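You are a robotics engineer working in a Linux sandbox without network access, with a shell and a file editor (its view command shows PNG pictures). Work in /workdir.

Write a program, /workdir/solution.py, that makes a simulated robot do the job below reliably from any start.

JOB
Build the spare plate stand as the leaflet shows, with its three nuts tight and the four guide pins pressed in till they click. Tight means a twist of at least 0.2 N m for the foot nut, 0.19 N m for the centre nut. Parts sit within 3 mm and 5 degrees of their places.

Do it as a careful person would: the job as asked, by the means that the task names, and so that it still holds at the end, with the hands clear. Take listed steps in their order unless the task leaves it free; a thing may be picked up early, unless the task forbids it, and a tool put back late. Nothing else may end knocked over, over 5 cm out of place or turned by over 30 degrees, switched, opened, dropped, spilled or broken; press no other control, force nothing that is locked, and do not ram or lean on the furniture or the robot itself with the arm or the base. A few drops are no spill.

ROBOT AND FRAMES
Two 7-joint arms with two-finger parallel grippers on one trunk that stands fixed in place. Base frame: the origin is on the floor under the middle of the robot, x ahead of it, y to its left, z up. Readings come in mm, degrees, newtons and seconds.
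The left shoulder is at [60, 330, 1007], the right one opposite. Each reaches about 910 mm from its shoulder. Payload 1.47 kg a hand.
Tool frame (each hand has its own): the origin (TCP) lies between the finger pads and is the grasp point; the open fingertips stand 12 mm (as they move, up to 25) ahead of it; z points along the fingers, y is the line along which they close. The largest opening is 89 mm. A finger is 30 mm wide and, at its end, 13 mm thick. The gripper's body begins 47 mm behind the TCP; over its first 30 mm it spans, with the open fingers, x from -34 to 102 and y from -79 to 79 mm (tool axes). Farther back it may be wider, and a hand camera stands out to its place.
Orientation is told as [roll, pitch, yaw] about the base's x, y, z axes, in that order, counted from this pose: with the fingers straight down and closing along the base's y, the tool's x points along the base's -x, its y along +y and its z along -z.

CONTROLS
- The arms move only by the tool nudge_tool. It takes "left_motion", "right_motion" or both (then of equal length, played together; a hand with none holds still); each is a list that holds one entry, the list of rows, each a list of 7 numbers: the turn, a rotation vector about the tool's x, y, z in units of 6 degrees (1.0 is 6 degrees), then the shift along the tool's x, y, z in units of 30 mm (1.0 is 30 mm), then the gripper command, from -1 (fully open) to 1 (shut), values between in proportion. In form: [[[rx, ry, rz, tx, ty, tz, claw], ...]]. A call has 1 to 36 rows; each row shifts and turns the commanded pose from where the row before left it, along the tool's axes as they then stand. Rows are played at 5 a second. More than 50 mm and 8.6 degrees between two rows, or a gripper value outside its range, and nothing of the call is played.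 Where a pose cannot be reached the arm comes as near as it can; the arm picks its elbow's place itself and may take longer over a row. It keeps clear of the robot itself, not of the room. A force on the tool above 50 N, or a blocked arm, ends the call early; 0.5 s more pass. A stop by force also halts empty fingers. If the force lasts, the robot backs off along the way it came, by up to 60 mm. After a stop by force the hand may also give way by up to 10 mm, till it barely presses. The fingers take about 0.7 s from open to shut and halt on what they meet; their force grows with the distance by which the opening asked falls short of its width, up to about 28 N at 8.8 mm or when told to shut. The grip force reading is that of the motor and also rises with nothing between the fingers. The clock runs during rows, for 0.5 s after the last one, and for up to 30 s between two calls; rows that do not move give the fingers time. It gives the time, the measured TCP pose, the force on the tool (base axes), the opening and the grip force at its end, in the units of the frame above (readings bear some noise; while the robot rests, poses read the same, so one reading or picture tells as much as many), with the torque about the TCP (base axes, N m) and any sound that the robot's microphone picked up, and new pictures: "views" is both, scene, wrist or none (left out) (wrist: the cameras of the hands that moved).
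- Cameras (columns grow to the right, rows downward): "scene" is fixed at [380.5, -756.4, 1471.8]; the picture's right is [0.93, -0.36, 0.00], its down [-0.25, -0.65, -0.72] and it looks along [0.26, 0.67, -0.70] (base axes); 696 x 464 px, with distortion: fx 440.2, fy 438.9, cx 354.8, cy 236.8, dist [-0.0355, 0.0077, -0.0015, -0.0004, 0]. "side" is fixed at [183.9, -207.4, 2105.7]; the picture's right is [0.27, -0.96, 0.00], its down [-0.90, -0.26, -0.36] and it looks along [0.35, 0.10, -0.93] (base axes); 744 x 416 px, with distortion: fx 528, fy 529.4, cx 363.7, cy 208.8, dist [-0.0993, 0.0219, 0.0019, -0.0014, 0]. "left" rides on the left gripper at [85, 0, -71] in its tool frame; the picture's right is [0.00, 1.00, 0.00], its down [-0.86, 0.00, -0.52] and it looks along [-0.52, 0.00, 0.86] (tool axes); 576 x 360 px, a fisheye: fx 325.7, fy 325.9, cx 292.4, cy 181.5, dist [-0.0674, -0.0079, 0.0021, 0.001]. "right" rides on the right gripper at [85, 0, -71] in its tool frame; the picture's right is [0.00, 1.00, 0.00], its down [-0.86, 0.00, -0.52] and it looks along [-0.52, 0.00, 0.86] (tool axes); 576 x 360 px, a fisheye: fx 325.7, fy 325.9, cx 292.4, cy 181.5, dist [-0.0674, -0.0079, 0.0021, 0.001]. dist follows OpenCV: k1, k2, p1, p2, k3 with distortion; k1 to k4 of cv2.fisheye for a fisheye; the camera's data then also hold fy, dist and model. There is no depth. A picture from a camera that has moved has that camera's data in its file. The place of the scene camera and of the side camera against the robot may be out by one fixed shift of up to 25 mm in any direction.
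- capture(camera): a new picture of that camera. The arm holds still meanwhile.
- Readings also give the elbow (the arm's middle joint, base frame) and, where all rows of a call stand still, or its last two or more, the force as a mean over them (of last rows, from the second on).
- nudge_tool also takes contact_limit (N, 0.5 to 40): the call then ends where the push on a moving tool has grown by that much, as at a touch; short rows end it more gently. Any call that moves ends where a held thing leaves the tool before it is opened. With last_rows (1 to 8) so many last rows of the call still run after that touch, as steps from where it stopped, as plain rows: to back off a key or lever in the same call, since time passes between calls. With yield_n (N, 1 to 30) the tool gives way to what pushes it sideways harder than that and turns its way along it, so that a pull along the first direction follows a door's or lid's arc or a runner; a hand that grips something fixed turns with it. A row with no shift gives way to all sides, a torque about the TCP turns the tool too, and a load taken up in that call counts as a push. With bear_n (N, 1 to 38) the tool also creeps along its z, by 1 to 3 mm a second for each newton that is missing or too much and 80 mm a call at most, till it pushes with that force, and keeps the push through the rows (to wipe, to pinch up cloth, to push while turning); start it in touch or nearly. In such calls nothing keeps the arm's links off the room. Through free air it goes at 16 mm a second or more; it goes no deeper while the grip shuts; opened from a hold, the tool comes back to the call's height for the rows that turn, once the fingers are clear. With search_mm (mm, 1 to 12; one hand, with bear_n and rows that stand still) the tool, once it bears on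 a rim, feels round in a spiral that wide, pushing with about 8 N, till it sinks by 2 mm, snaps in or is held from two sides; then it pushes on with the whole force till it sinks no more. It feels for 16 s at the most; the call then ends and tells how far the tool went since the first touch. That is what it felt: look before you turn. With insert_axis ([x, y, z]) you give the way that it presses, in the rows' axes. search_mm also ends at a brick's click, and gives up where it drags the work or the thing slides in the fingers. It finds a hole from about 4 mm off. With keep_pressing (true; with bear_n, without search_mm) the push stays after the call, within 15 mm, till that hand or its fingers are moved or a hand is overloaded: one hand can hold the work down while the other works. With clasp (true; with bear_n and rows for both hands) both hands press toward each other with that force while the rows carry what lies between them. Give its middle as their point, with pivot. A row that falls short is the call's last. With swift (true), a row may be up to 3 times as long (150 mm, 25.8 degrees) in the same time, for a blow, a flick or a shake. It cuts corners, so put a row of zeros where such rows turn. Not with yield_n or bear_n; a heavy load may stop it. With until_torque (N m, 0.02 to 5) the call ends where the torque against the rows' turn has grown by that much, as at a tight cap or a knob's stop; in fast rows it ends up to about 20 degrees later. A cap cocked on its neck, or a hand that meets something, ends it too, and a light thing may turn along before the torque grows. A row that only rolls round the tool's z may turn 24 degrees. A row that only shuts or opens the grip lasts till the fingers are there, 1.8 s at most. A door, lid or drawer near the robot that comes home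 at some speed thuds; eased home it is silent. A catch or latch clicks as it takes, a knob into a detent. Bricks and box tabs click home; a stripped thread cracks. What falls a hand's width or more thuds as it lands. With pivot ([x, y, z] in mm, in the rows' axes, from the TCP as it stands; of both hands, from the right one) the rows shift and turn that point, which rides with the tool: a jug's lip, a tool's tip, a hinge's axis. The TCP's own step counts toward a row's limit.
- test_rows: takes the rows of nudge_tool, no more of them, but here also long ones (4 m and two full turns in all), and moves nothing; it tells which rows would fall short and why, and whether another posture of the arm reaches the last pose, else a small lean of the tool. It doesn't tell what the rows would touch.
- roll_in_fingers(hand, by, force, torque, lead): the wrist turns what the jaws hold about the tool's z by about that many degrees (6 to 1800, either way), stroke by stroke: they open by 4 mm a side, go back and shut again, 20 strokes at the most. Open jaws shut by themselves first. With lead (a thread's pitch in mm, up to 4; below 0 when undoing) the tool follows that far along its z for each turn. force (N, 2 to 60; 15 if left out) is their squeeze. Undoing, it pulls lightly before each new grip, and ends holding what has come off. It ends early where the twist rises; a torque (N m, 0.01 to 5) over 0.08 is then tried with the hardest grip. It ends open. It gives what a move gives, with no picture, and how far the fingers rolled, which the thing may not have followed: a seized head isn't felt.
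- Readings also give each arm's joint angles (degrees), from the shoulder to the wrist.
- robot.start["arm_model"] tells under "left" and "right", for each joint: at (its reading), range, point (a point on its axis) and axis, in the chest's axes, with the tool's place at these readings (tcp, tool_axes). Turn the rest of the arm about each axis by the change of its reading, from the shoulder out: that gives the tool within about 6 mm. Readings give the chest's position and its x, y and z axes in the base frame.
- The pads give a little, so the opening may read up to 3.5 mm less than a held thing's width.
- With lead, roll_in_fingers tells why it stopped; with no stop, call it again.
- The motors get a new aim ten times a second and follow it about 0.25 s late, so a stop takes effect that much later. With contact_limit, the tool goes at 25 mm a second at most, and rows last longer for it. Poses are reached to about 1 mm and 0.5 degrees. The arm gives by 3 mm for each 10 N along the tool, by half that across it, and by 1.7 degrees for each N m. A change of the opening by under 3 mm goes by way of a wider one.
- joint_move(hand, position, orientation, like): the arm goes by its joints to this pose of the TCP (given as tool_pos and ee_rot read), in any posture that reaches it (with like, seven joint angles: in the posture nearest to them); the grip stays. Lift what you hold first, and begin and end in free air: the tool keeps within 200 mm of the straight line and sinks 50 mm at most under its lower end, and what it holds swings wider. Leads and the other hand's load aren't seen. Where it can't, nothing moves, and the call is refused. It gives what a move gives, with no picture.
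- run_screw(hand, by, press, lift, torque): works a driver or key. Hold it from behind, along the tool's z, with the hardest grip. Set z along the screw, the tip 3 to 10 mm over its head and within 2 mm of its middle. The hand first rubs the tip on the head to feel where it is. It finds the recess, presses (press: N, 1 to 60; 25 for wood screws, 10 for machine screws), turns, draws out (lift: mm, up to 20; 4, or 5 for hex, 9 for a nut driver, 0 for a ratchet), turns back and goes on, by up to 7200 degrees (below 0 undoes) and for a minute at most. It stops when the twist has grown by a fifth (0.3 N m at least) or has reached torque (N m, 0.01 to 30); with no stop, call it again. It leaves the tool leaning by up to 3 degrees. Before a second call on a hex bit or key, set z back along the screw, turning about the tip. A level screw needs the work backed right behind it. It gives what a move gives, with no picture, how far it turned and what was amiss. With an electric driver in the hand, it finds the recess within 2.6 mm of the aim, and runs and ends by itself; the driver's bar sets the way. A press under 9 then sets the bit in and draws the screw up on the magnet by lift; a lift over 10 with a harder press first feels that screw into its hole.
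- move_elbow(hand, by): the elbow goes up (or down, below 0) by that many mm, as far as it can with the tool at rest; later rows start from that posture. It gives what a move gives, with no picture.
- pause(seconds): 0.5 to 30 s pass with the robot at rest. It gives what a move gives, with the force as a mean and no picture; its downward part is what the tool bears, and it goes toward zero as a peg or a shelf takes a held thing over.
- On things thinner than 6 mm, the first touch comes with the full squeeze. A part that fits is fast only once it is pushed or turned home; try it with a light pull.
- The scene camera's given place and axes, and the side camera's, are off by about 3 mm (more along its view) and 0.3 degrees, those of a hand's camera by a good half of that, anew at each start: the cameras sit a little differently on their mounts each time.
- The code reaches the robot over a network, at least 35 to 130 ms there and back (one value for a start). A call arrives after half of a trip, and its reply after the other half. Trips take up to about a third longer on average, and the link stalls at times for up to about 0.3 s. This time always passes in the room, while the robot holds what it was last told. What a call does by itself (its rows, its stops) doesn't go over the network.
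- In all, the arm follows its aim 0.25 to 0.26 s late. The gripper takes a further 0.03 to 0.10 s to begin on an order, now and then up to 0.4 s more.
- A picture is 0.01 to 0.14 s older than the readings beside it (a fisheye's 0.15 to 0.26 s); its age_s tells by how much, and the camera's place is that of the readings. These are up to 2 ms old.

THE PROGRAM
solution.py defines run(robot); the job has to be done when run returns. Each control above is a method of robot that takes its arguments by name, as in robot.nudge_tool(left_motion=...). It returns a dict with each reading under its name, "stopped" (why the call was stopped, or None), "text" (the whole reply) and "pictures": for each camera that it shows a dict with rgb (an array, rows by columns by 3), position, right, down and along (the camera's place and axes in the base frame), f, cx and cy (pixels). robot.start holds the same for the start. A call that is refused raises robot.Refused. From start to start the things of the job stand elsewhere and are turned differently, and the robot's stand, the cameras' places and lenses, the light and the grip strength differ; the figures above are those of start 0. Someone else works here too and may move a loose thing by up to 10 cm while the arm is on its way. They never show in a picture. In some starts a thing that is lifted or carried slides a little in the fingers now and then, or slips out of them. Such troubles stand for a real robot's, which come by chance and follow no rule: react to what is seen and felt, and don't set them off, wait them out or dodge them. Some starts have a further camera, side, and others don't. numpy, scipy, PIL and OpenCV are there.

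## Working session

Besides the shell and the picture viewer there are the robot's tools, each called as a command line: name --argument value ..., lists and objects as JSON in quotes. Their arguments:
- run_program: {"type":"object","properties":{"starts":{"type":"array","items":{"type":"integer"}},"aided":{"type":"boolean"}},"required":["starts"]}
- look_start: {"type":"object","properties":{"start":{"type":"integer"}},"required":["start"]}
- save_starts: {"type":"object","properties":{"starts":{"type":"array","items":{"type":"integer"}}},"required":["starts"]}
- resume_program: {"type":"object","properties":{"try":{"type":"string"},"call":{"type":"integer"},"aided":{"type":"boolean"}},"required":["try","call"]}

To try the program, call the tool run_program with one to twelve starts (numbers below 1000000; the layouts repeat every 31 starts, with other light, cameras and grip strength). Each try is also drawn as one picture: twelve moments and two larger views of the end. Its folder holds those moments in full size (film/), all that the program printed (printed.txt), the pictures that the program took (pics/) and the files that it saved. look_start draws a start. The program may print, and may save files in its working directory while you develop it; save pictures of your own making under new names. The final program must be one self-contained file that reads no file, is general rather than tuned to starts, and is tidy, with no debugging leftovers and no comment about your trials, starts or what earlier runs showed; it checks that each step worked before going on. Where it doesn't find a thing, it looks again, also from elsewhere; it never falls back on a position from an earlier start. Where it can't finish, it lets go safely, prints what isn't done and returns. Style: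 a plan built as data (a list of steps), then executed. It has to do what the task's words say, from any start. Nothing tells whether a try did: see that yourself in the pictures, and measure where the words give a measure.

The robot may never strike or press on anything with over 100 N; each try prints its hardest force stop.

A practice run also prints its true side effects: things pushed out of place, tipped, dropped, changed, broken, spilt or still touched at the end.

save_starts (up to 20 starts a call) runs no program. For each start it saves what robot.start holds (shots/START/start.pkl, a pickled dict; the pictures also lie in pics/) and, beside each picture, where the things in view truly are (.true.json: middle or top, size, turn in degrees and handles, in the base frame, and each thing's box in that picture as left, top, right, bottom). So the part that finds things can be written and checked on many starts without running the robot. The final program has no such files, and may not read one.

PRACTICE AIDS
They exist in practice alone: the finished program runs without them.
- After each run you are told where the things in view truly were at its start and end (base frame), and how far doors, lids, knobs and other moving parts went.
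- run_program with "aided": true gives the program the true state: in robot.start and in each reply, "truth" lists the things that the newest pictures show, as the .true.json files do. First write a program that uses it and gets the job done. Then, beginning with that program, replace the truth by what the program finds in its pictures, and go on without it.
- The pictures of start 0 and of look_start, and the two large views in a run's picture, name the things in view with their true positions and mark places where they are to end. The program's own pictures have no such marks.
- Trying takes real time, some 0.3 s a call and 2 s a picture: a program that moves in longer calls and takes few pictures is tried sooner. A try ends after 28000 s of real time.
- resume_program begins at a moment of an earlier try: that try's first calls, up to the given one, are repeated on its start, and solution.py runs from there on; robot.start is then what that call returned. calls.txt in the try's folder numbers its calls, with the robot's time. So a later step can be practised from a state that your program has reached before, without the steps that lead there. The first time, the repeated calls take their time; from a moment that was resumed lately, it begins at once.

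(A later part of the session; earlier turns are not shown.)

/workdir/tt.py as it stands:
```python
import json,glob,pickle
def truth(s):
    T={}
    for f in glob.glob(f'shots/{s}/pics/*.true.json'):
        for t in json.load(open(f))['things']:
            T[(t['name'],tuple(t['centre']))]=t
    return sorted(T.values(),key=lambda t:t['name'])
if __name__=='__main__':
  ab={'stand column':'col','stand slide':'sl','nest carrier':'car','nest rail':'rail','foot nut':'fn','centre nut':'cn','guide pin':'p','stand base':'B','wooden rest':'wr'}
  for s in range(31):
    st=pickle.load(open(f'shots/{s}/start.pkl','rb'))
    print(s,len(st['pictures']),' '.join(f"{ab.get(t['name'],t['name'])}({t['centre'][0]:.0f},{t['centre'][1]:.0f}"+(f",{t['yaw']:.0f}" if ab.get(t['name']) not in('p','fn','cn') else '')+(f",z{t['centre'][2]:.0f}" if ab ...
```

```bash
cd /workdir; python3 -c "
from tt import *
for s in (6,13,28):
  for t in truth(s):
    if t['name'] in('leaflet','parts holder','nest carrier','wooden rest'): print(s,t)
for s in range(31):
    st=pickle.load(open(f'shots/{s}/start.pkl','rb'))
    print(s,st['left_tool_pos'],st['left_ee_rot'],st['right_tool_pos'],st['right_ee_rot'],st['chest position'],st['pictures']['scene']['position'],st['pictures']['side']['position'],[ (round(st['pictures'][h]['f']),st['pictures'][h]['rgb'].shape[:2]) for h in ('left','right')][0], [t['foot_top_z'][0] for t in truth(s) if t['name']=='stand base'])
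"
python3 -c "
import cv2
im=cv2.imread('/workdir/shots/7/pics/000_scene.png')
cv2.imwrite('/tmp/a.png',cv2.resize(im[40:350,350:680],None,fx=4,fy=4,interpolation=cv2.INTER_CUBIC))"
```

```text
6 {'name': 'leaflet', 'centre': [784.0, -215.0, 873.0], 'size': [420.0, 193.0, 265.0], 'yaw': -90.0, 'tilt': 0, 'foot_top_z': [740.0, 1005.0], 'box': [-18, 222, 172, 408]}
6 {'name': 'nest carrier', 'centre': [520.0, -156.0, 760.0], 'size': [154.0, 120.0, 17.0], 'yaw': -97.0, 'tilt': 0, 'foot_top_z': [752.0, 769.0], 'box': [25, 131, 99, 207]}
6 {'name': 'parts holder', 'centre': [530.0, -330.0, 748.0], 'size': [84.0, 84.0, 17.0], 'yaw': -90.0, 'tilt': 0, 'foot_top_z': [740.0, 757.0], 'box': [-2, 154, 34, 196]}
6 {'name': 'wooden rest', 'centre': [520.0, -156.0, 746.0], 'size': [122.0, 76.0, 12.0], 'yaw': -97.0, 'tilt': 0, 'foot_top_z': [740.0, 752.0], 'box': [39, 146, 51, 185]}
13 {'name': 'leaflet', 'centre': [784.0, -265.0, 873.0], 'size': [420.0, 193.0, 265.0], 'yaw': -90.0, 'tilt': 0, 'foot_top_z': [740.0, 1005.0], 'box': [-42, 217, 159, 439]}
13 {'name': 'nest carrier', 'centre': [467.0, -184.0, 756.0], 'size': [154.0, 120.0, 17.0], 'yaw': -170.0, 'tilt': 6, 'foot_top_z': [740.0, 772.0], 'box': [-28, 55, 49, 180]}
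13 {'name': 'parts holder', 'centre': [530.0, -380.0, 748.0], 'size': [84.0, 84.0, 17.0], 'yaw': -90.0, 'tilt': 0, 'foot_top_z': [740.0, 757.0], 'box': [-42, 142, -11, 187]}
13 {'name': 'wooden rest', 'centre': [486.0, -175.0, 746.0], 'size': [122.0, 76.0, 12.0], 'yaw': -87.0, 'tilt': 0, 'foot_top_z': [740.0, 752.0], 'box': [-16, 102, 42, 163]}
28 {'name': 'leaflet', 'centre': [773.0, -268.0, 873.0], 'size': [420.0, 193.0, 265.0], 'yaw': -91.0, 'tilt': 0, 'foot_top_z': [740.0, 1005.0], 'box': [-43, 178, 125, 411]}
28 {'name': 'nest carrier', 'centre': [587.0, -181.0, 748.0], 'size': [154.0, 120.0, 17.0], 'yaw': -89.0, 'tilt': 0, 'foot_top_z': [740.0, 757.0], 'box': [-32, 85, 37, 170]}
28 {'name': 'parts holder', 'centre': [530.0, -380.0, 748.0], 'size': [84.0, 84.0, 17.0], 'yaw': -90.0, 'tilt': 0, 'foot_top_z': [740.0, 757.0], 'box': [-41, 110, -30, 140]}
28 {'name': 'wooden rest', 'centre': [520.0, -215.0, 746.0], 'size': [122.0, 76.0, 12.0], 'yaw': -90.0, 'tilt': 0, 'foot_top_z': [740.0, 752.0], 'box': [-40, 67, 11, 132]}
0 [407.8, 218.9, 1081.4] [0.0, 0.0, 0.0] [373.0, -119.1, 1081.0] [0.0, 0.0, 0.0] [-0.1, -0.1, 1007.0] [ 380.5 -756.4 1471.8] [ 183.9 -207.4 2105.7] (326, (360, 576)) [740.0]
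1 [485.2, 112.9, 1026.4] [0.0, 0.0, 0.0] [449.2, -220.1, 1087.2] [0.0, 0.0, 0.0] [0.1, 0.0, 1007.0] [ 784.8  586.6 1512.4] [ -452.4 -1443.8  2305.2] (326, (360, 576)) [740.0]
2 [402.7, 227.6, 1088.0] [0.0, 0.0, 0.0] [456.3, -76.8, 986.9] [0.0, 0.0, 0.0] [0.0, -0.1, 1007.0] [  -8.6 -930.9 1540.8] [ 829.1  -33.7 1839.6] (326, (360, 576)) [740.0]
3 [400.1, 232.5, 1048.4] [0.0, 0.0, 0.0] [447.4, -118.4, 995.2] [0.0, 0.0, 0.0] [0.1, 0.2, 1007.2] [ 752.1  540.7 1659.6] [  11.9 -882.9 2248.9] (326, (360, 576)) [740.0]
4 [449.4, 304.5, 1024.5] [0.0, 0.0, 0.0] [453.2, -93.6, 990.7] [0.0, 0.0, 0.0] [0.0, 0.1, 1006.9] [  122.9 -1050.7  1605.1] [ 448.4  188.5 1778.8] (326, (360, 576)) [740.0]
5 [541.8, 328.1, 1028.7] [0.0, -0.1, 0.1] [377.0, -106.1, 1084.7] [0.0, 0.0, 0.0] [-0.1, 0.1, 1006.9] [ 253.8 -650.6 1448. ] [ 637.2  181.4 1838.9] (326, (360, 576)) [740.0]
6 [385.1, 256.3, 1078.3] [0.0, -0.1, 0.1] [459.1, -57.3, 991.2] [0.0, 0.0, 0.0] [0.0, 0.0, 1007.0] [ 316.1 -736.4 1417. ] [ 665.9   35.6 1832.2] (326, (360, 576)) [740.0]
7 [413.7, 207.6, 1028.1] [0.0, 0.0, 0.0] [517.7, -232.2, 994.0] [0.0, 0.0, 0.0] [-0.1, -0.1, 1007.0] [ 202.4 -750.2 1390.7] [ 817.3   49.2 1772.1] (326, (360, 576)) [740.0]
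8 [445.7, 124.6, 989.0] [0.0, 0.0, 0.0] [399.3, -233.9, 1065.4] [0.0, 0.0, 0.0] [0.0, 0.1, 1007.0] [ 474.6 -759.  1521.7] [ -32.8 -760.1 1165.2] (326, (360, 576)) [740.0]
9 [365.1, 284.4, 1087.9] [0.0, 0.0, 0.0] [380.4, -92.8, 1070.6] [0.0, 0.0, 0.0] [-0.1, 0.1, 1006.8] [ 631.5  888.9 1817.9] [  -1.4  782.3 1166.1] (326, (360, 576)) [740.0]
10 [431.8, 166.4, 1023.3] [0.0, 0.0, 0.0] [399.9, -232.9, 1044.1] [0.0, 0.0, 0.0] [-0.2, -0.0, 1007.0] [ 694.7 -749.6 1501.2] [ 146.2 -384.6 2056. ] (326, (360, 576)) [740.0]
11 [263.0, 675.3, 1023.0] [0.0, 0.0, 0.0] [452.8, -95.1, 1050.1] [0.0, 0.0, 0.0] [0.0, 0.1, 1007.2] [ 392.6  853.6 1650.7] [ 252.1 -867.4 1341.5] (326, (360, 576)) [740.0]
12 [432.6, 164.3, 1040.4] [0.0, 0.0, 0.0] [487.9, -171.3, 981.2] [0.0, 0.0, 0.0] [-0.1, -0.1, 1007.0] [ 714.5  579.5 1555.2] [ 311.6 -276.9 1784.1] (326, (360, 576)) [740.0]
13 [460.0, 271.5, 996.5] [0.0, -0.1, 0.1] [476.3, -115.5, 1028.2] [0.0, -0.1, 0.0] [0.1, 0.0, 1007.2] [  96.5 -680.2 1423.3] [ 661.4 -178.3 1820.7] (326, (360, 576)) [740.0]
14 [437.5, 151.2, 1025.5] [0.0, 0.0, 0.0] [427.4, -177.8, 1002.4] [0.0, 0.0, 0.0] [-0.1, 0.2, 1007.1] [ 730.4  689.  1383.5] [ 281.3 -886.6 1384.1] (326, (360, 576)) [740.0]
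15 [446.7, 121.5, 1035.8] [0.0, 0.0, 0.0] [427.5, -177.5, 1081.6] [0.0, -0.1, 0.0] [-0.1, -0.0, 1007.2] [ 307.6 -783.  1517.1] [ 602.  -111.5 1869. ] (326, (360, 576)) [740.0]
16 [446.2, 123.2, 991.5] [0.0, 0.0, 0.0] [437.5, -233.1, 1078.9] [0.0, 0.0, 0.0] [0.1, -0.1, 1007.0] [ 435.3 -976.2 1459.4] [ -195.3 -1392.2  1873.6] (326, (360, 576)) [740.0]
17 [432.6, 164.2, 1067.6] [0.0, 0.0, 0.0] [484.7, -224.0, 1001.3] [0.0, 0.0, 0.0] [0.2, -0.1, 1006.9] [ 625.7 -634.1 1691.8] [-105.5 1139.1 1120.5] (326, (360, 576)) [740.0]
18 [385.2, 256.5, 1073.9] [0.0, 0.0, 0.1] [436.2, -154.5, 994.2] [0.0, 0.0, 0.1] [0.2, -0.1, 1007.1] [ 663.4  904.5 1865.4] [ 243.2  -81.2 1810.1] (326, (360, 576)) [740.0]
19 [372.4, 121.0, 1077.0] [0.0, 0.0, 0.0] [416.2, -202.5, 1023.1] [0.0, 0.0, 0.0] [-0.0, -0.1, 1007.0] [ 622.8  463.7 1623.4] [  88.2 -765.9 1895.9] (326, (360, 576)) [740.0]
20 [451.1, 254.2, 1034.0] [0.0, 0.0, 0.0] [424.1, -185.5, 1059.6] [0.0, -0.1, 0.0] [0.0, -0.1, 1006.8] [ 646.4  799.5 1845.9] [ 312.2 -880.2 1252.6] (326, (360, 576)) [740.0]
21 [442.8, 135.0, 1041.9] [0.0, 0.1, 0.0] [414.0, -318.5, 1034.1] [0.0, 0.0, 0.0] [-0.1, 0.0, 1007.2] [ 759.2 -774.4 1579.1] [ 165.2 -222.2 1806.1] (326, (360, 576)) [740.0]
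22 [406.2, 221.8, 1088.0] [0.0, 0.0, 0.0] [559.6, -231.7, 992.4] [0.0, 0.0, 0.0] [0.1, -0.2, 1007.0] [ 774.   597.2 1513.1] [ 342.  -223.2 1819.2] (326, (360, 576)) [740.0]
23 [451.2, 102.8, 1035.2] [0.0, 0.0, 0.0] [446.7, -240.0, 1068.2] [0.0, 0.0, 0.0] [0.1, 0.0, 1007.0] [ 573.3  486.2 1635.4] [ -186.2 -1146.9  1164.7] (326, (360, 576)) [740.0]
24 [433.9, 310.8, 1051.3] [0.0, 0.0, 0.1] [437.0, -152.2, 1000.0] [0.0, 0.0, 0.0] [0.0, -0.1, 1007.1] [ 576.3  723.1 1495.5] [ 329.3 -107.3 1823.8] (326, (360, 576)) [740.0]
25 [383.7, 258.7, 1069.6] [0.0, 0.0, 0.1] [542.7, -50.3, 1045.7] [0.0, 0.0, 0.1] [-0.1, -0.0, 1007.1] [ 175.  -753.4 1343.9] [ 711.6 -142.2 1794.4] (326, (360, 576)) [740.0]
26 [437.1, 152.3, 1010.0] [0.0, 0.0, 0.0] [425.6, -181.8, 1081.6] [0.0, -0.1, 0.0] [0.1, -0.1, 1007.0] [ 250.4 -841.2 1930.9] [ 593.7  202.9 1774.6] (326, (360, 576)) [740.0]
27 [411.6, 212.0, 1054.4] [0.0, 0.0, 0.0] [434.5, -159.5, 1013.5] [0.0, 0.0, 0.0] [0.2, 0.1, 1007.0] [ 292.9 -832.2 1390.2] [ 521.5   62.6 1830.1] (326, (360, 576)) [740.0]
28 [565.0, 328.0, 1010.1] [0.0, 0.0, 0.0] [433.9, -161.2, 1038.2] [0.0, 0.0, 0.0] [-0.0, 0.1, 1006.7] [  77.4  441.5 1609.6] [ 694.9 -202.8 1844.1] (326, (360, 576)) [740.0]
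29 [393.4, 243.8, 1088.3] [0.1, 0.1, 0.0] [437.6, -151.1, 1008.5] [0.0, 0.0, 0.0] [-0.2, -0.1, 1007.1] [ 574.1  678.4 1525.9] [ 375.5 -724.6 1526.6] (326, (360, 576)) [740.0]
30 [396.3, 239.1, 1049.1] [0.0, -0.1, 0.1] [494.9, -107.2, 1007.3] [0.0, 0.0, 0.0] [-0.1, -0.2, 1006.9] [ -31.  -704.7 1374.8] [ 648.9  -62.7 2207.4] (326, (360, 576)) [740.0]
```

View /tmp/a.png

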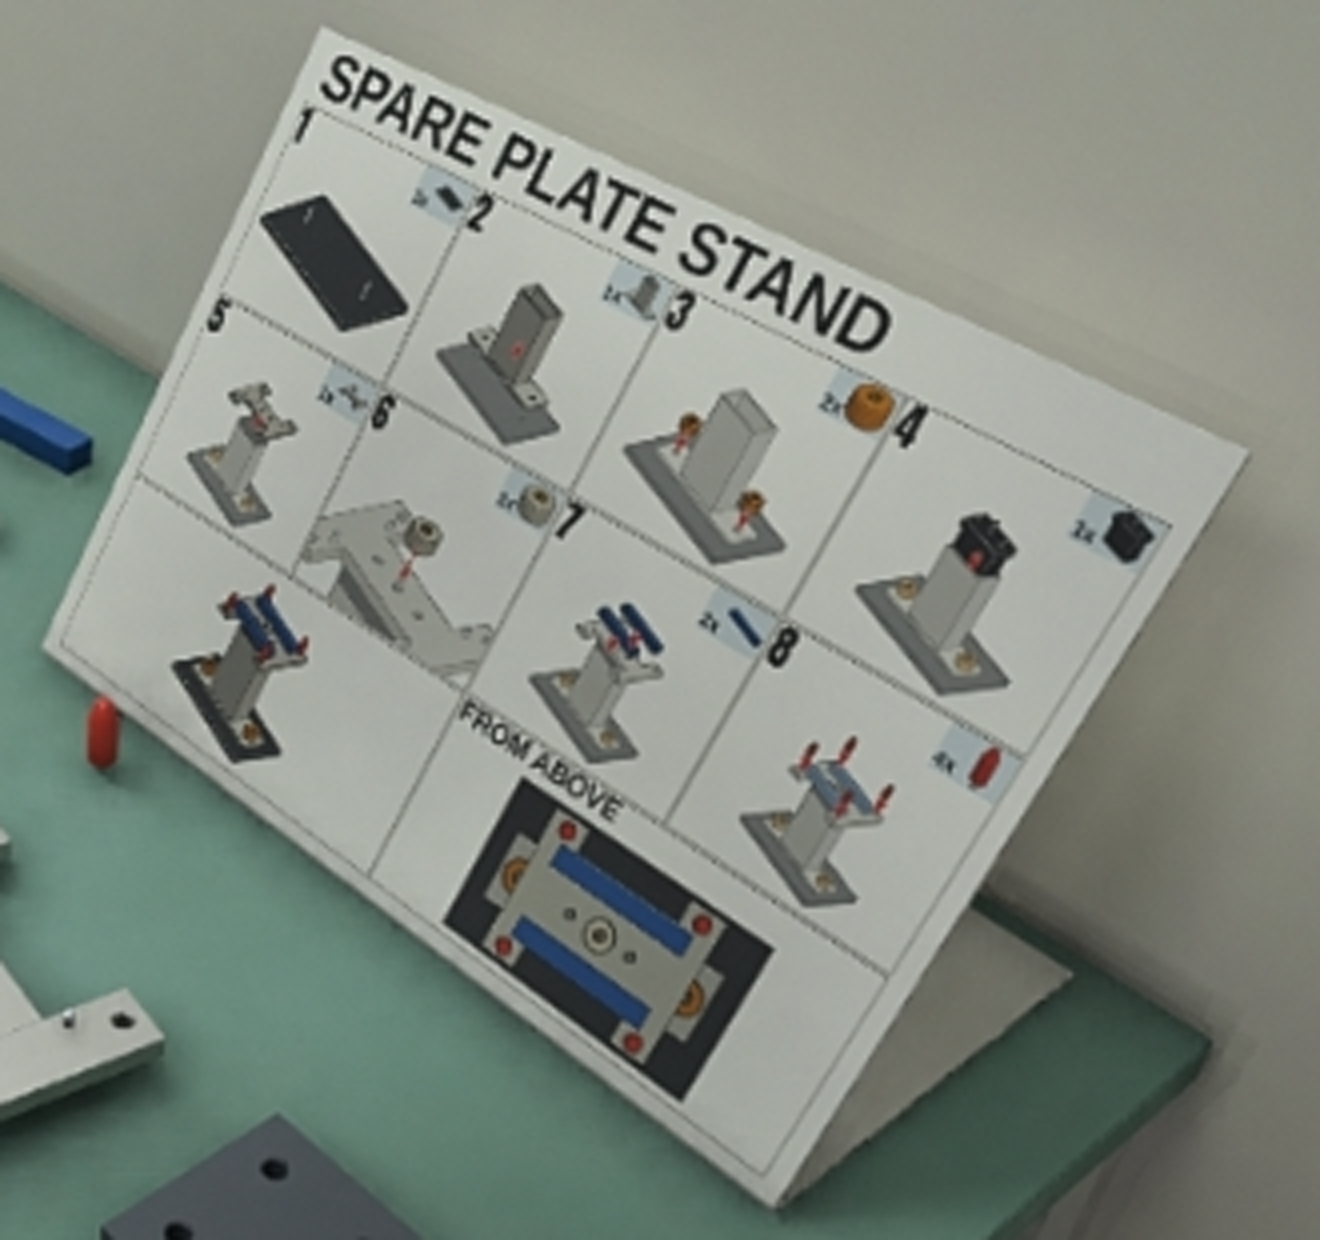

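```bash
mkdir -p /workdir/dev; cd /workdir; cat > dev/lib0.py <<'E'
import math, time, pickle
import numpy as np, cv2
from scipy.spatial.transform import Rotation as Rot
R0=np.diag([-1.,1,-1])
def ori(yaw=0,pitch=0,roll=0):
    return Rot.from_euler('z',yaw,degrees=True).as_matrix()@Rot.from_euler('xy',[roll,pitch],degrees=True).as_matrix()@R0
class Rig:
    def __init__(s,robot):
        s.r=robot; s.last=robot.start; s.claw={'left':-1,'right':-1}; s.n=0; s.log=[]
        s.truth=robot.start.get('truth')
    def pose(s,h):
        r=s.last
        return np.array(r[h+'_tool_pos'],float), Rot.from_euler('xyz',r[h+'_ee_rot'],degrees=True).as_matrix()@R0
    def rows(s,h,p,R,step=40,turn=8,claw=None,hold=0):
        p0,Ra=s.pose(h); p=np.array(p,float)
        rv=Rot.from_matrix(Ra.T@R).as_rotvec()
        n=max(1,int(math.ceil(max(np.linalg.norm(p-p0)/step,np.degrees(np.linalg.norm(rv))/turn))))
        if claw is not None: s.claw[h]=claw
        out=[];Rc=Ra
        for i in range(n):
            out.append(list(np.degrees(rv)/n/6)+list(Rc.T@(p-p0)/n/30)+[s.claw[h]])
            Rc=Rc@Rot.from_rotvec(rv/n).as_matrix()
        out+=[[0]*6+[s.claw[h]]]*hold
        return [[float(v) for v in r] for r in out]
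    def go(s,h,p,R=None,step=40,turn=8,claw=None,hold=0,**k):
        if R is None: R=s.pose(h)[1]
        rows=s.rows(h,p,R,step,turn,claw,hold)
        for i in range(0,len(rows),36):
            s.last=s.r.nudge_tool(**{h+'_motion':[rows[i:i+36]]},**k)
            if s.last['stopped']: break
        q,Q=s.pose(h)
        print('go',h,np.round(p,1),'err',np.round(q-p,2),np.round(np.degrees(Rot.from_matrix(Q@R.T).as_rotvec()),2),'F',s.last[h+'_ft_force'],'w',s.last[h+'_gripper_width'],'t',s.last['time'],s.last['stopped'] or '',s.last[h+'_joint angles'])
        return s.last
    def snap(s,cam,name):
        r=s.r.capture(camera=cam)
        s.log.append((name,cam,r))
        pickle.dump(s.log,open('log.pkl','wb'))
        return r
    def look(s,h,tgt,dist,yaw=0,pitch=0,name='',claw=None):
        R=ori(yaw,pitch)
        d=np.array([-0.5166,0,0.8562])
        d=Rot.from_euler('y',8,degrees=True).apply(d)
        p=np.array(tgt)-R@(np.array([85,0,-71])+d*dist)
        s.go(h,p,R,claw=claw,hold=1)
        return s.snap(h,name)
E
cat > dev/e1.py <<'E'
def run(robot):
    g=Rig(robot)
    print(robot.start['truth'])
    # start 6: leaflet centre 784,-215
    for y in (-110,-215,-320):
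        g.look('right',(800,y,915),215,0,-25,'leaf')
    g.look('right',(730,-300,800),200,0,-15,'leaf')
    g.look('right',(730,-130,800),200,0,-15,'leaf')
    r=g.log[-1][2]
    print({k:v for k,v in r.items() if k not in('pictures',)})
    g.go('right',(520,-200,950),ori())
    g.look('right',(520,-156,765),230,0,20,'carrier')
    g.look('right',(520,-156,765),200,0,0,'carrier')
    g.look('right',(520,-156,765),200,90,0,'carrier')
    g.look('right',(435,-268,760),165,0,0,'pin')
    g.look('right',(530,-330,760),180,0,0,'holder')
    g.look('right',(431,4,750),160,0,0,'nut')
    g.look('right',(530,75,760),220,0,0,'base')
    g.go('right',(450,-250,1000),ori())
    g.look('left',(519,277,830),170,0,0,'slide')
    g.look('left',(519,277,800),200,0,-20,'slide')
    g.go('left',(600,340,1000),ori())
    g.look('left',(692,344,860),200,0,10,'col')
    g.look('left',(692,344,800),270,0,-10,'col')
    g.go('left',(600,340,1000),ori())
    g.go('left',(728,59,950),ori())
    g.look('left',(728,59,750),160,0,0,'cnut')
    g.go('left',(600,340,1000),ori())
    g.go('left',(465,447,1000),ori())
    g.look('left',(465,447,750),170,0,0,'rail')
E
cat dev/lib0.py dev/e1.py > solution.py
```

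```text
(no output)
```

run_program --starts '[6]' --aided true

```text
start 6: the program ran to its end; ended at 50 s after 43 calls; force stops 0; side effects: none; picture: runs/003_start6/film.png
truly, at the start (base frame, mm): stand column middle [692.0, 344.0, 808.0], turned 79.0 degrees; stand slide middle [519.0, 277.0, 785.0], turned 91.0 degrees; nest carrier middle [520.0, -156.0, 760.0], turned -97.0 degrees; nest rail middle [465.0, 447.0, 748.0], turned 54.0 degrees; nest rail middle [600.0, 303.0, 748.0], turned 87.0 degrees; foot nut middle [645.0, 144.0, 748.0], turned -22.0 degrees; foot nut middle [431.0, 4.0, 748.0], turned 135.0 degrees; centre nut middle [728.0, 59.0, 746.0], turned -70.0 degrees; guide pin middle [609.0, -412.0, 759.0], turned -20.0 degrees; guide pin middle [624.0, -211.0, 759.0], turned 63.0 degrees; guide pin middle [553.0, -403.0, 759.0], turned 138.0 degrees; guide pin middle [435.0, -268.0, 759.0], turned -24.0 degrees; wooden rest middle [520.0, -156.0, 746.0], turned -97.0 degrees; stand base middle [530.0, 75.0, 757.0], turned -90.0 degrees; parts holder middle [530.0, -330.0, 748.0], turned -90.0 degrees; leaflet middle [784.0, -215.0, 873.0], turned -90.0 degrees
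truly, at the end (base frame, mm): stand column middle [692.0, 344.0, 808.0], turned 79.0 degrees; stand slide middle [519.0, 277.0, 785.0], turned 91.0 degrees; nest carrier middle [520.0, -156.0, 760.0], turned -97.0 degrees; nest rail middle [465.0, 447.0, 748.0], turned 54.0 degrees; nest rail middle [600.0, 303.0, 748.0], turned 87.0 degrees; foot nut middle [645.0, 144.0, 748.0], turned -22.0 degrees; foot nut middle [431.0, 4.0, 748.0], turned 135.0 degrees; centre nut middle [728.0, 59.0, 746.0], turned -70.0 degrees; guide pin middle [609.0, -412.0, 759.0], turned -20.0 degrees; guide pin middle [624.0, -211.0, 759.0], turned 63.0 degrees; guide pin middle [553.0, -403.0, 759.0], turned 138.0 degrees; guide pin middle [435.0, -268.0, 759.0], turned -24.0 degrees; tin lid middle [430.0, 688.0, 757.0], turned -90.0 degrees; parts holder middle [530.0, -330.0, 748.0], turned -90.0 degrees; leaflet middle [784.0, -215.0, 873.0], turned -90.0 degrees; stand base middle [530.0, 75.0, 757.0], turned -90.0 degrees
 0.0, 0.1] w 88.7 t 17.1  [-41.1, 99.0, 113.0, 112.6, -90.1, 114.7, -175.1]
go right [ 455.3 -268.   840.8] err [ 0.55 -0.7   0.84] [-0.2  0.1  0.1] F [0.3, -1.0, -0.3] w 88.7 t 20.6  [-71.0, 97.1, 105.8, 133.8, -84.1, 106.5, -117.4]
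go right [ 544.4 -330.   854.6] err [ 0.83 -0.6  -1.96] [ 0.2  0.1 -0. ] F [-0.3, 0.3, 0.8] w 88.7 t 22.0  [-67.5, 93.9, 105.7, 115.8, -86.3, 105.7, -131.7]
go right [453.2   4.  826.2] err [-2.51  0.7   3.24] [ 0.2  0.1 -0. ] F [0.4, 1.0, 0.2] w 88.7 t 24.8  [-24.3, 90.3, 100.1, 110.5, -86.6, 99.4, -93.5]
go right [528.7  75.  891.3] err [2.93 1.5  0.65] [ 0.  -0.1  0. ] F [0.1, 0.9, -0.3] w 88.7 t 26.5  [-3.9, 82.8, 102.0, 77.8, -85.4, 103.1, -104.8]
go right [ 450 -250 1000] err [ 1.2 -3.8 -2.5] [ 0.1 -0.1 -0.1] F [-0.7, -0.4, -0.1] w 88.7 t 28.9  [-58.0, 89.1, 127.0, 119.7, -68.8, 120.9, -112.0]
go left [537.3 277.  915.4] err [ 0.21 -0.6   0.14] [0.1 0.  0. ] F [0.0, -0.4, -0.7] w 88.8 t 31.0  [110.6, -39.1, -91.5, 116.7, -42.6, 68.7, -142.9]
go left [486.5 277.  908.4] err [-0.29  0.3   0.33] [ 0.09 -0.1  -0.07] F [0.6, -0.3, -0.4] w 88.8 t 32.5  [79.0, -39.4, -68.9, 144.6, -61.1, 46.0, -128.7]
go left [ 600  340 1000] err [ 0.1 -2.5  0.4] [-0.3  0.3 -0.3] F [-0.1, 0.1, -0.8] w 88.8 t 33.9  [118.5, -39.2, -97.3, 93.2, -38.8, 83.1, -155.5]
go left [718.  344.  970.1] err [-11.53   2.6    1.79] [ 0.  -1.3  0.3] F [0.0, -0.5, 0.5] w 88.8 t 36.1  [168.2, -64.4, -122.3, 23.0, -49.9, 110.7, -171.3]
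go left [640.6 344.  971. ] err [-1.27  0.3  -0.6 ] [0.3  0.   0.05] F [0.5, -0.4, 0.1] w 88.8 t 38.6  [117.1, -39.6, -100.4, 99.5, -45.1, 67.2, -153.3]
go left [ 600  340 1000] err [ 0.1 -0.9 -0.8] [-0.2 -0.3 -0. ] F [0.5, -0.7, 0.1] w 88.8 t 39.6  [118.0, -37.0, -98.7, 94.3, -37.0, 81.0, -156.4]
go left [728  59 950] err [-24.   53.1   8.7] [-0.1  0.2  0. ] F [-0.1, -0.1, 0.3] w 88.8 t 42.2  [175.3, -69.7, -93.0, 40.9, -74.0, 103.4, -142.4]
go left [750.2  59.  826.2] err [-42.41  47.3  117.54] [-0.2  0.1  0. ] F [-0.6, 0.1, 0.0] w 88.8 t 43.0  [175.7, -71.0, -93.6, 41.1, -74.4, 101.9, -142.0]
go left [ 600  340 1000] err [-0.4  0.  -1.4] [-0.2  0.1  0. ] F [-1.0, 0.0, 0.4] w 88.8 t 45.8  [121.5, -69.0, -73.2, 90.7, -67.7, 105.3, -141.5]
go left [ 465  447 1000] err [0.4 0.1 2.1] [ 0.4 -0.3  0.2] F [-0.2, 0.1, -0.3] w 88.8 t 47.5  [91.0, -77.6, -59.4, 115.9, -64.4, 110.7, -144.9]
go left [483.3 447.  835.4] err [ 0.21 -1.2  -2.06] [-0.2  0.3 -0.3] F [-0.3, 0.1, -0.6] w 88.8 t 50.0  [88.4, -88.9, -79.2, 126.5, -82.3, 98.1, -144.8]
```

```bash
cd /workdir/runs/003_start6; ls . pics film; cat printed.txt | tail -n +2 | cut -c1-2500| head -14; head -5 calls.txt | cut -c1-400
```

```text
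.:
calls.txt
film
film.png
log.pkl
pics
printed.txt
solution.py

film:
00_0s.png
01_5s.png
02_11s.png
03_11s.png
04_17s.png
05_25s.png
06_31s.png
07_36s.png
08_42s.png
09_42s.png
10_48s.png
11_50s.png

pics:
000_left.json
000_left.png
000_right.json
000_right.png
000_scene.json
000_scene.png
000_side.json
000_side.png
002_right.json
002_right.png
004_right.json
004_right.png
007_right.json
007_right.png
009_right.json
009_right.png
011_right.json
011_right.png
015_right.json
015_right.png
017_right.json
017_right.png
020_right.json
020_right.png
022_right.json
022_right.png
024_right.json
024_right.png
027_right.json
027_right.png
029_right.json
029_right.png
033_left.json
033_left.png
035_left.json
035_left.png
039_left.json
039_left.png
041_left.json
041_left.png
046_left.json
046_left.png
051_left.json
051_left.png
go right [ 747.  -110.  1030.1] err [ 0.59 -0.1   0.66] [-0.   0.2  0.1] F [0.7, 0.7, -0.5] w 88.7 t 2.4  [19.7, 32.9, 0.4, 69.7, -10.4, 54.4, -155.8]
go right [ 747.  -215.  1030.1] err [-0.51 -2.1   1.16] [0.  0.1 0. ] F [0.3, -0.9, 0.1] w 88.7 t 3.9  [11.7, 25.6, -1.6, 81.2, -4.9, 48.7, -167.1]
go right [ 747.  -320.  1030.1] err [-0.61  2.6  -0.54] [-0.  -0.4 -0.1] F [-0.8, 0.8, 0.4] w 88.7 t 5.4  [-4.0, 23.1, 6.4, 85.6, -4.4, 46.0, -176.1]
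go right [ 707.1 -300.   910.8] err [ 1.44 -0.9  -0.19] [ 0.   0.2 -0.2] F [-0.2, 0.1, -0.5] w 88.7 t 7.0  [-3.1, 27.3, 7.0, 94.5, -5.8, 43.7, -173.5]
go right [ 707.1 -130.   910.8] err [-3.36  0.   -2.79] [0.  0.1 0. ] F [-0.4, 0.1, -0.5] w 88.7 t 9.0  [11.7, 33.0, 8.7, 85.8, -12.6, 47.9, -154.2]
{'stopped': None, 'text': 'taken', 'taken': '', 'truth': [{'name': 'stand column', 'centre': [692.0, 344.0, 808.0], 'size': [190.0, 56.0, 136.0], 'yaw': 79.0, 'tilt': 0, 'foot_top_z': [740.0, 876.0]}, {'name': 'stand slide', 'centre': [519.0, 277.0, 785.0], 'size': [81.0, 43.0, 91.0], 'yaw': 91.0, 'tilt': 0, 'foot_top_z': [740.0, 831.0]}, {'name': 'nest carrier', 'centre': [520.0, -156.0, 760.0], 'size': [154.0, 120.0, 17.0], 'yaw': -97.0, 'tilt': 0, 'foot_top_z': [752.0, 769.0]}, {'name': 'nest rail', 'centre': [465.0, 447.0, 748.0], 'size': [122.0, 18.0, 16.0], 'yaw': 54.0, 'tilt': 0, 'foot_top_z': [740.0, 756.0]}, {'name': 'nest rail', 'centre': [600.0, 303.0, 748.0], 'size': [122.0, 18.0, 16.0], 'yaw': 87.0, 'tilt': 0, 'foot_top_z': [740.0, 756.0]}, {'name': 'foot nut', 'centre': [645.0, 144.0, 748.0], 'size': [28.0, 28.0, 16.0], 'yaw': -22.0, 'tilt': 0, 'foot_top_z': [740.0, 756.0]}, {'name': 'foot nut', 'centre': [431.0, 4.0, 748.0], 'size': [28.0, 28.0, 16.0], 'yaw': 135.0, 'tilt': 0, 'foot_top_z': [740.0, 756.0]}, {'name': 'centre nut', 'centre': [728.0, 59.0, 746.0], 'size': [26.0, 26.0, 13.0], 'yaw': -70.0, 'tilt': 0, 'foot_top_z': [740.0, 753.0]}, {'name': 'guide pin', 'centre': [609.0, -412.0, 759.0], 'size': [14.0, 14.0, 39.0], 'yaw': -20.0, 'tilt': 0, 'foot_top_z': [740.0, 779.0]}, {'name': 'guide pin', 'centre': [624.0, -211.0, 759.0], 'size': [14.0, 14.0, 39.0], 'yaw': 63.0, 'tilt': 0, 'foot_top_z': [740.0, 779.0]}, {'name': 'guide pin', 'centre': [553.0, -403.0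, 759.0], 'size': [14.0, 14.0, 39.0], 'yaw': 138.0, 'tilt': 0, 'foot_top_z': [740.0, 779.0]}, {'name': 'guide pin', 'centre': [435.0, -268.0, 759.0], 'size': [14.0, 14.0, 39.0], 'yaw': -24.0, 'tilt': 0, 'foot_top_z': [740.0, 779.0]}, {'name': 'leaflet', 'centre': [784.0, -215.0, 873.0], 'size': [420.0, 193.0, 265.0], 'yaw': -90.0, 'tilt': 0, 'foot_top_z': [740.0, 1005.0]}, {'name': 'wooden rest', 'centre': [520.0, -156.0, 746.0], 'size': [122.0, 76.0, 12.0], 'yaw': -97.0, 'tilt': 0, 'foot_top_z': [740.0, 752.0]}, {'name': 'parts holder', 'centre': [530.0, -330.0, 748.0], 'size': [84.0, 84.0, 17.0], 'yaw': -90.0, 'tilt': 0, 'foot_top_z': [740.0, 757.0]}, {'name': 'stand base', 'centre': [530.0, 75.0, 757.0], 'size': [230.0, 130.0, 34.0], 'yaw': -90.0, 'tilt': 0, 'foot_top_z': [740.0, 774.0]}]}
go right [ 520 -200  950] err [ 0.4 -1.2  2. ] [ 0.1 -0.4  0.4] F [0.0, -0.3, 0.2] w 88.7 t 11.0  [3.6, 2.2, 12.2, 117.0, -0.5, 60.4, -164.4]
go right [ 563.1 -156.   898.9] err [-0.63 -0.2  -1.67] [-0.19  0.1  -0.23] F [0.3, -0.4, -0.3] w 88.7 t 12.4  [6.8, 32.0, 13.0, 83.8, -0.6, 84.0, -160.5]
go right [ 526.5 -156.   878. ] err [2.78 0.6  0.85] [ 0.3  0.3 -0.1] F [0.7, 0.1, -0.4] w 88.7 t 13.8  [7.0, 12.2, 13.9, 117.5, -3.2, 50.9, -157.2]
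go right [ 520.  -149.5  878. ] err [ 0.5  -1.12 -0.95] [ -0.16  -0.27 -25.3 ] F [-0.7, 0.0, 0.1] w 88.7 t 17.1  [-41.1, 99.0, 113.0, 112.6, -90.1, 114.7, -175.1]
go right [ 455.3 -268.   840.8] err [ 0.55 -0.7   0.84] [-0.2  0.1  0.1] F [0.3, -1.0, -0.3] w 88.7 t 20.6  [-71.0, 97.1, 105.8, 133.8, -84.1, 106.5, -117.4]
go right [ 544.4 -330.   854.6] err [ 0.83 -0.6  -1.96] [ 0.2  0.1 -0. ] F [-0.3, 0.3, 0.8] w 88.7 t 22.0  [-67.5, 93.9, 105.7, 115.8, -86.3, 105.7, -131.7]
go right [453.2   4.  826.2] err [-2.51  0.7   3.24] [ 0.2  0.1 -0. ] F [0.4, 1.0, 0.2] w 88.7 t 24.8  [-24.3, 90.3, 100.1, 110.5, -86.6, 99.4, -93.5]
go right [528.7  75.  891.3] err [2.93 1.5  0.65] [ 0.  -0.1  0. ] F [0.1, 0.9, -0.3] w 88.7 t 26.5  [-3.9, 82.8, 102.0, 77.8, -85.4, 103.1, -104.8]
1 2.4 s nudge_tool
2 2.5 s capture
3 3.9 s nudge_tool
4 3.9 s capture
5 5.4 s nudge_tool
```

```bash
cd /workdir; cat > dev/mont.py <<'E'
import sys,cv2,numpy as np,os
# usage: mont.py out cols scale files...
out,cols,sc=sys.argv[1],int(sys.argv[2]),float(sys.argv[3]); fs=sys.argv[4:]
ims=[]
for f in fs:
    im=cv2.imread(f); im=cv2.resize(im,None,fx=sc,fy=sc,interpolation=cv2.INTER_CUBIC if sc>1 else cv2.INTER_AREA)
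    cv2.putText(im,os.path.basename(f)[:-4],(4,16),0,0.55,(0,255,255),1); ims.append(im)
H=max(i.shape[0] for i in ims);W=max(i.shape[1] for i in ims)
ims=[cv2.copyMakeBorder(i,0,H-i.shape[0],0,W-i.shape[1],0) for i in ims]
while len(ims)%cols: ims.append(ims[0]*0)
cv2.imwrite(out,np.vstack([np.hstack(ims[r:r+cols]) for r in range(0,len(ims),cols)]))
E
cd runs/003_start6/pics; python3 /workdir/dev/mont.py /tmp/a.png 2 1.7 002_right.png 004_right.png 007_right.png 009_right.png 011_right.png 015_right.png;  python3 /workdir/dev/mont.py /tmp/b.png 2 1.7 017_right.png 022_right.png 024_right.png 027_right.png 029_right.png 033_left.png;  python3 /workdir/dev/mont.py /tmp/c.png 2 1.7 035_left.png 039_left.png 041_left.png 051_left.png
```

```text
(no output)
```

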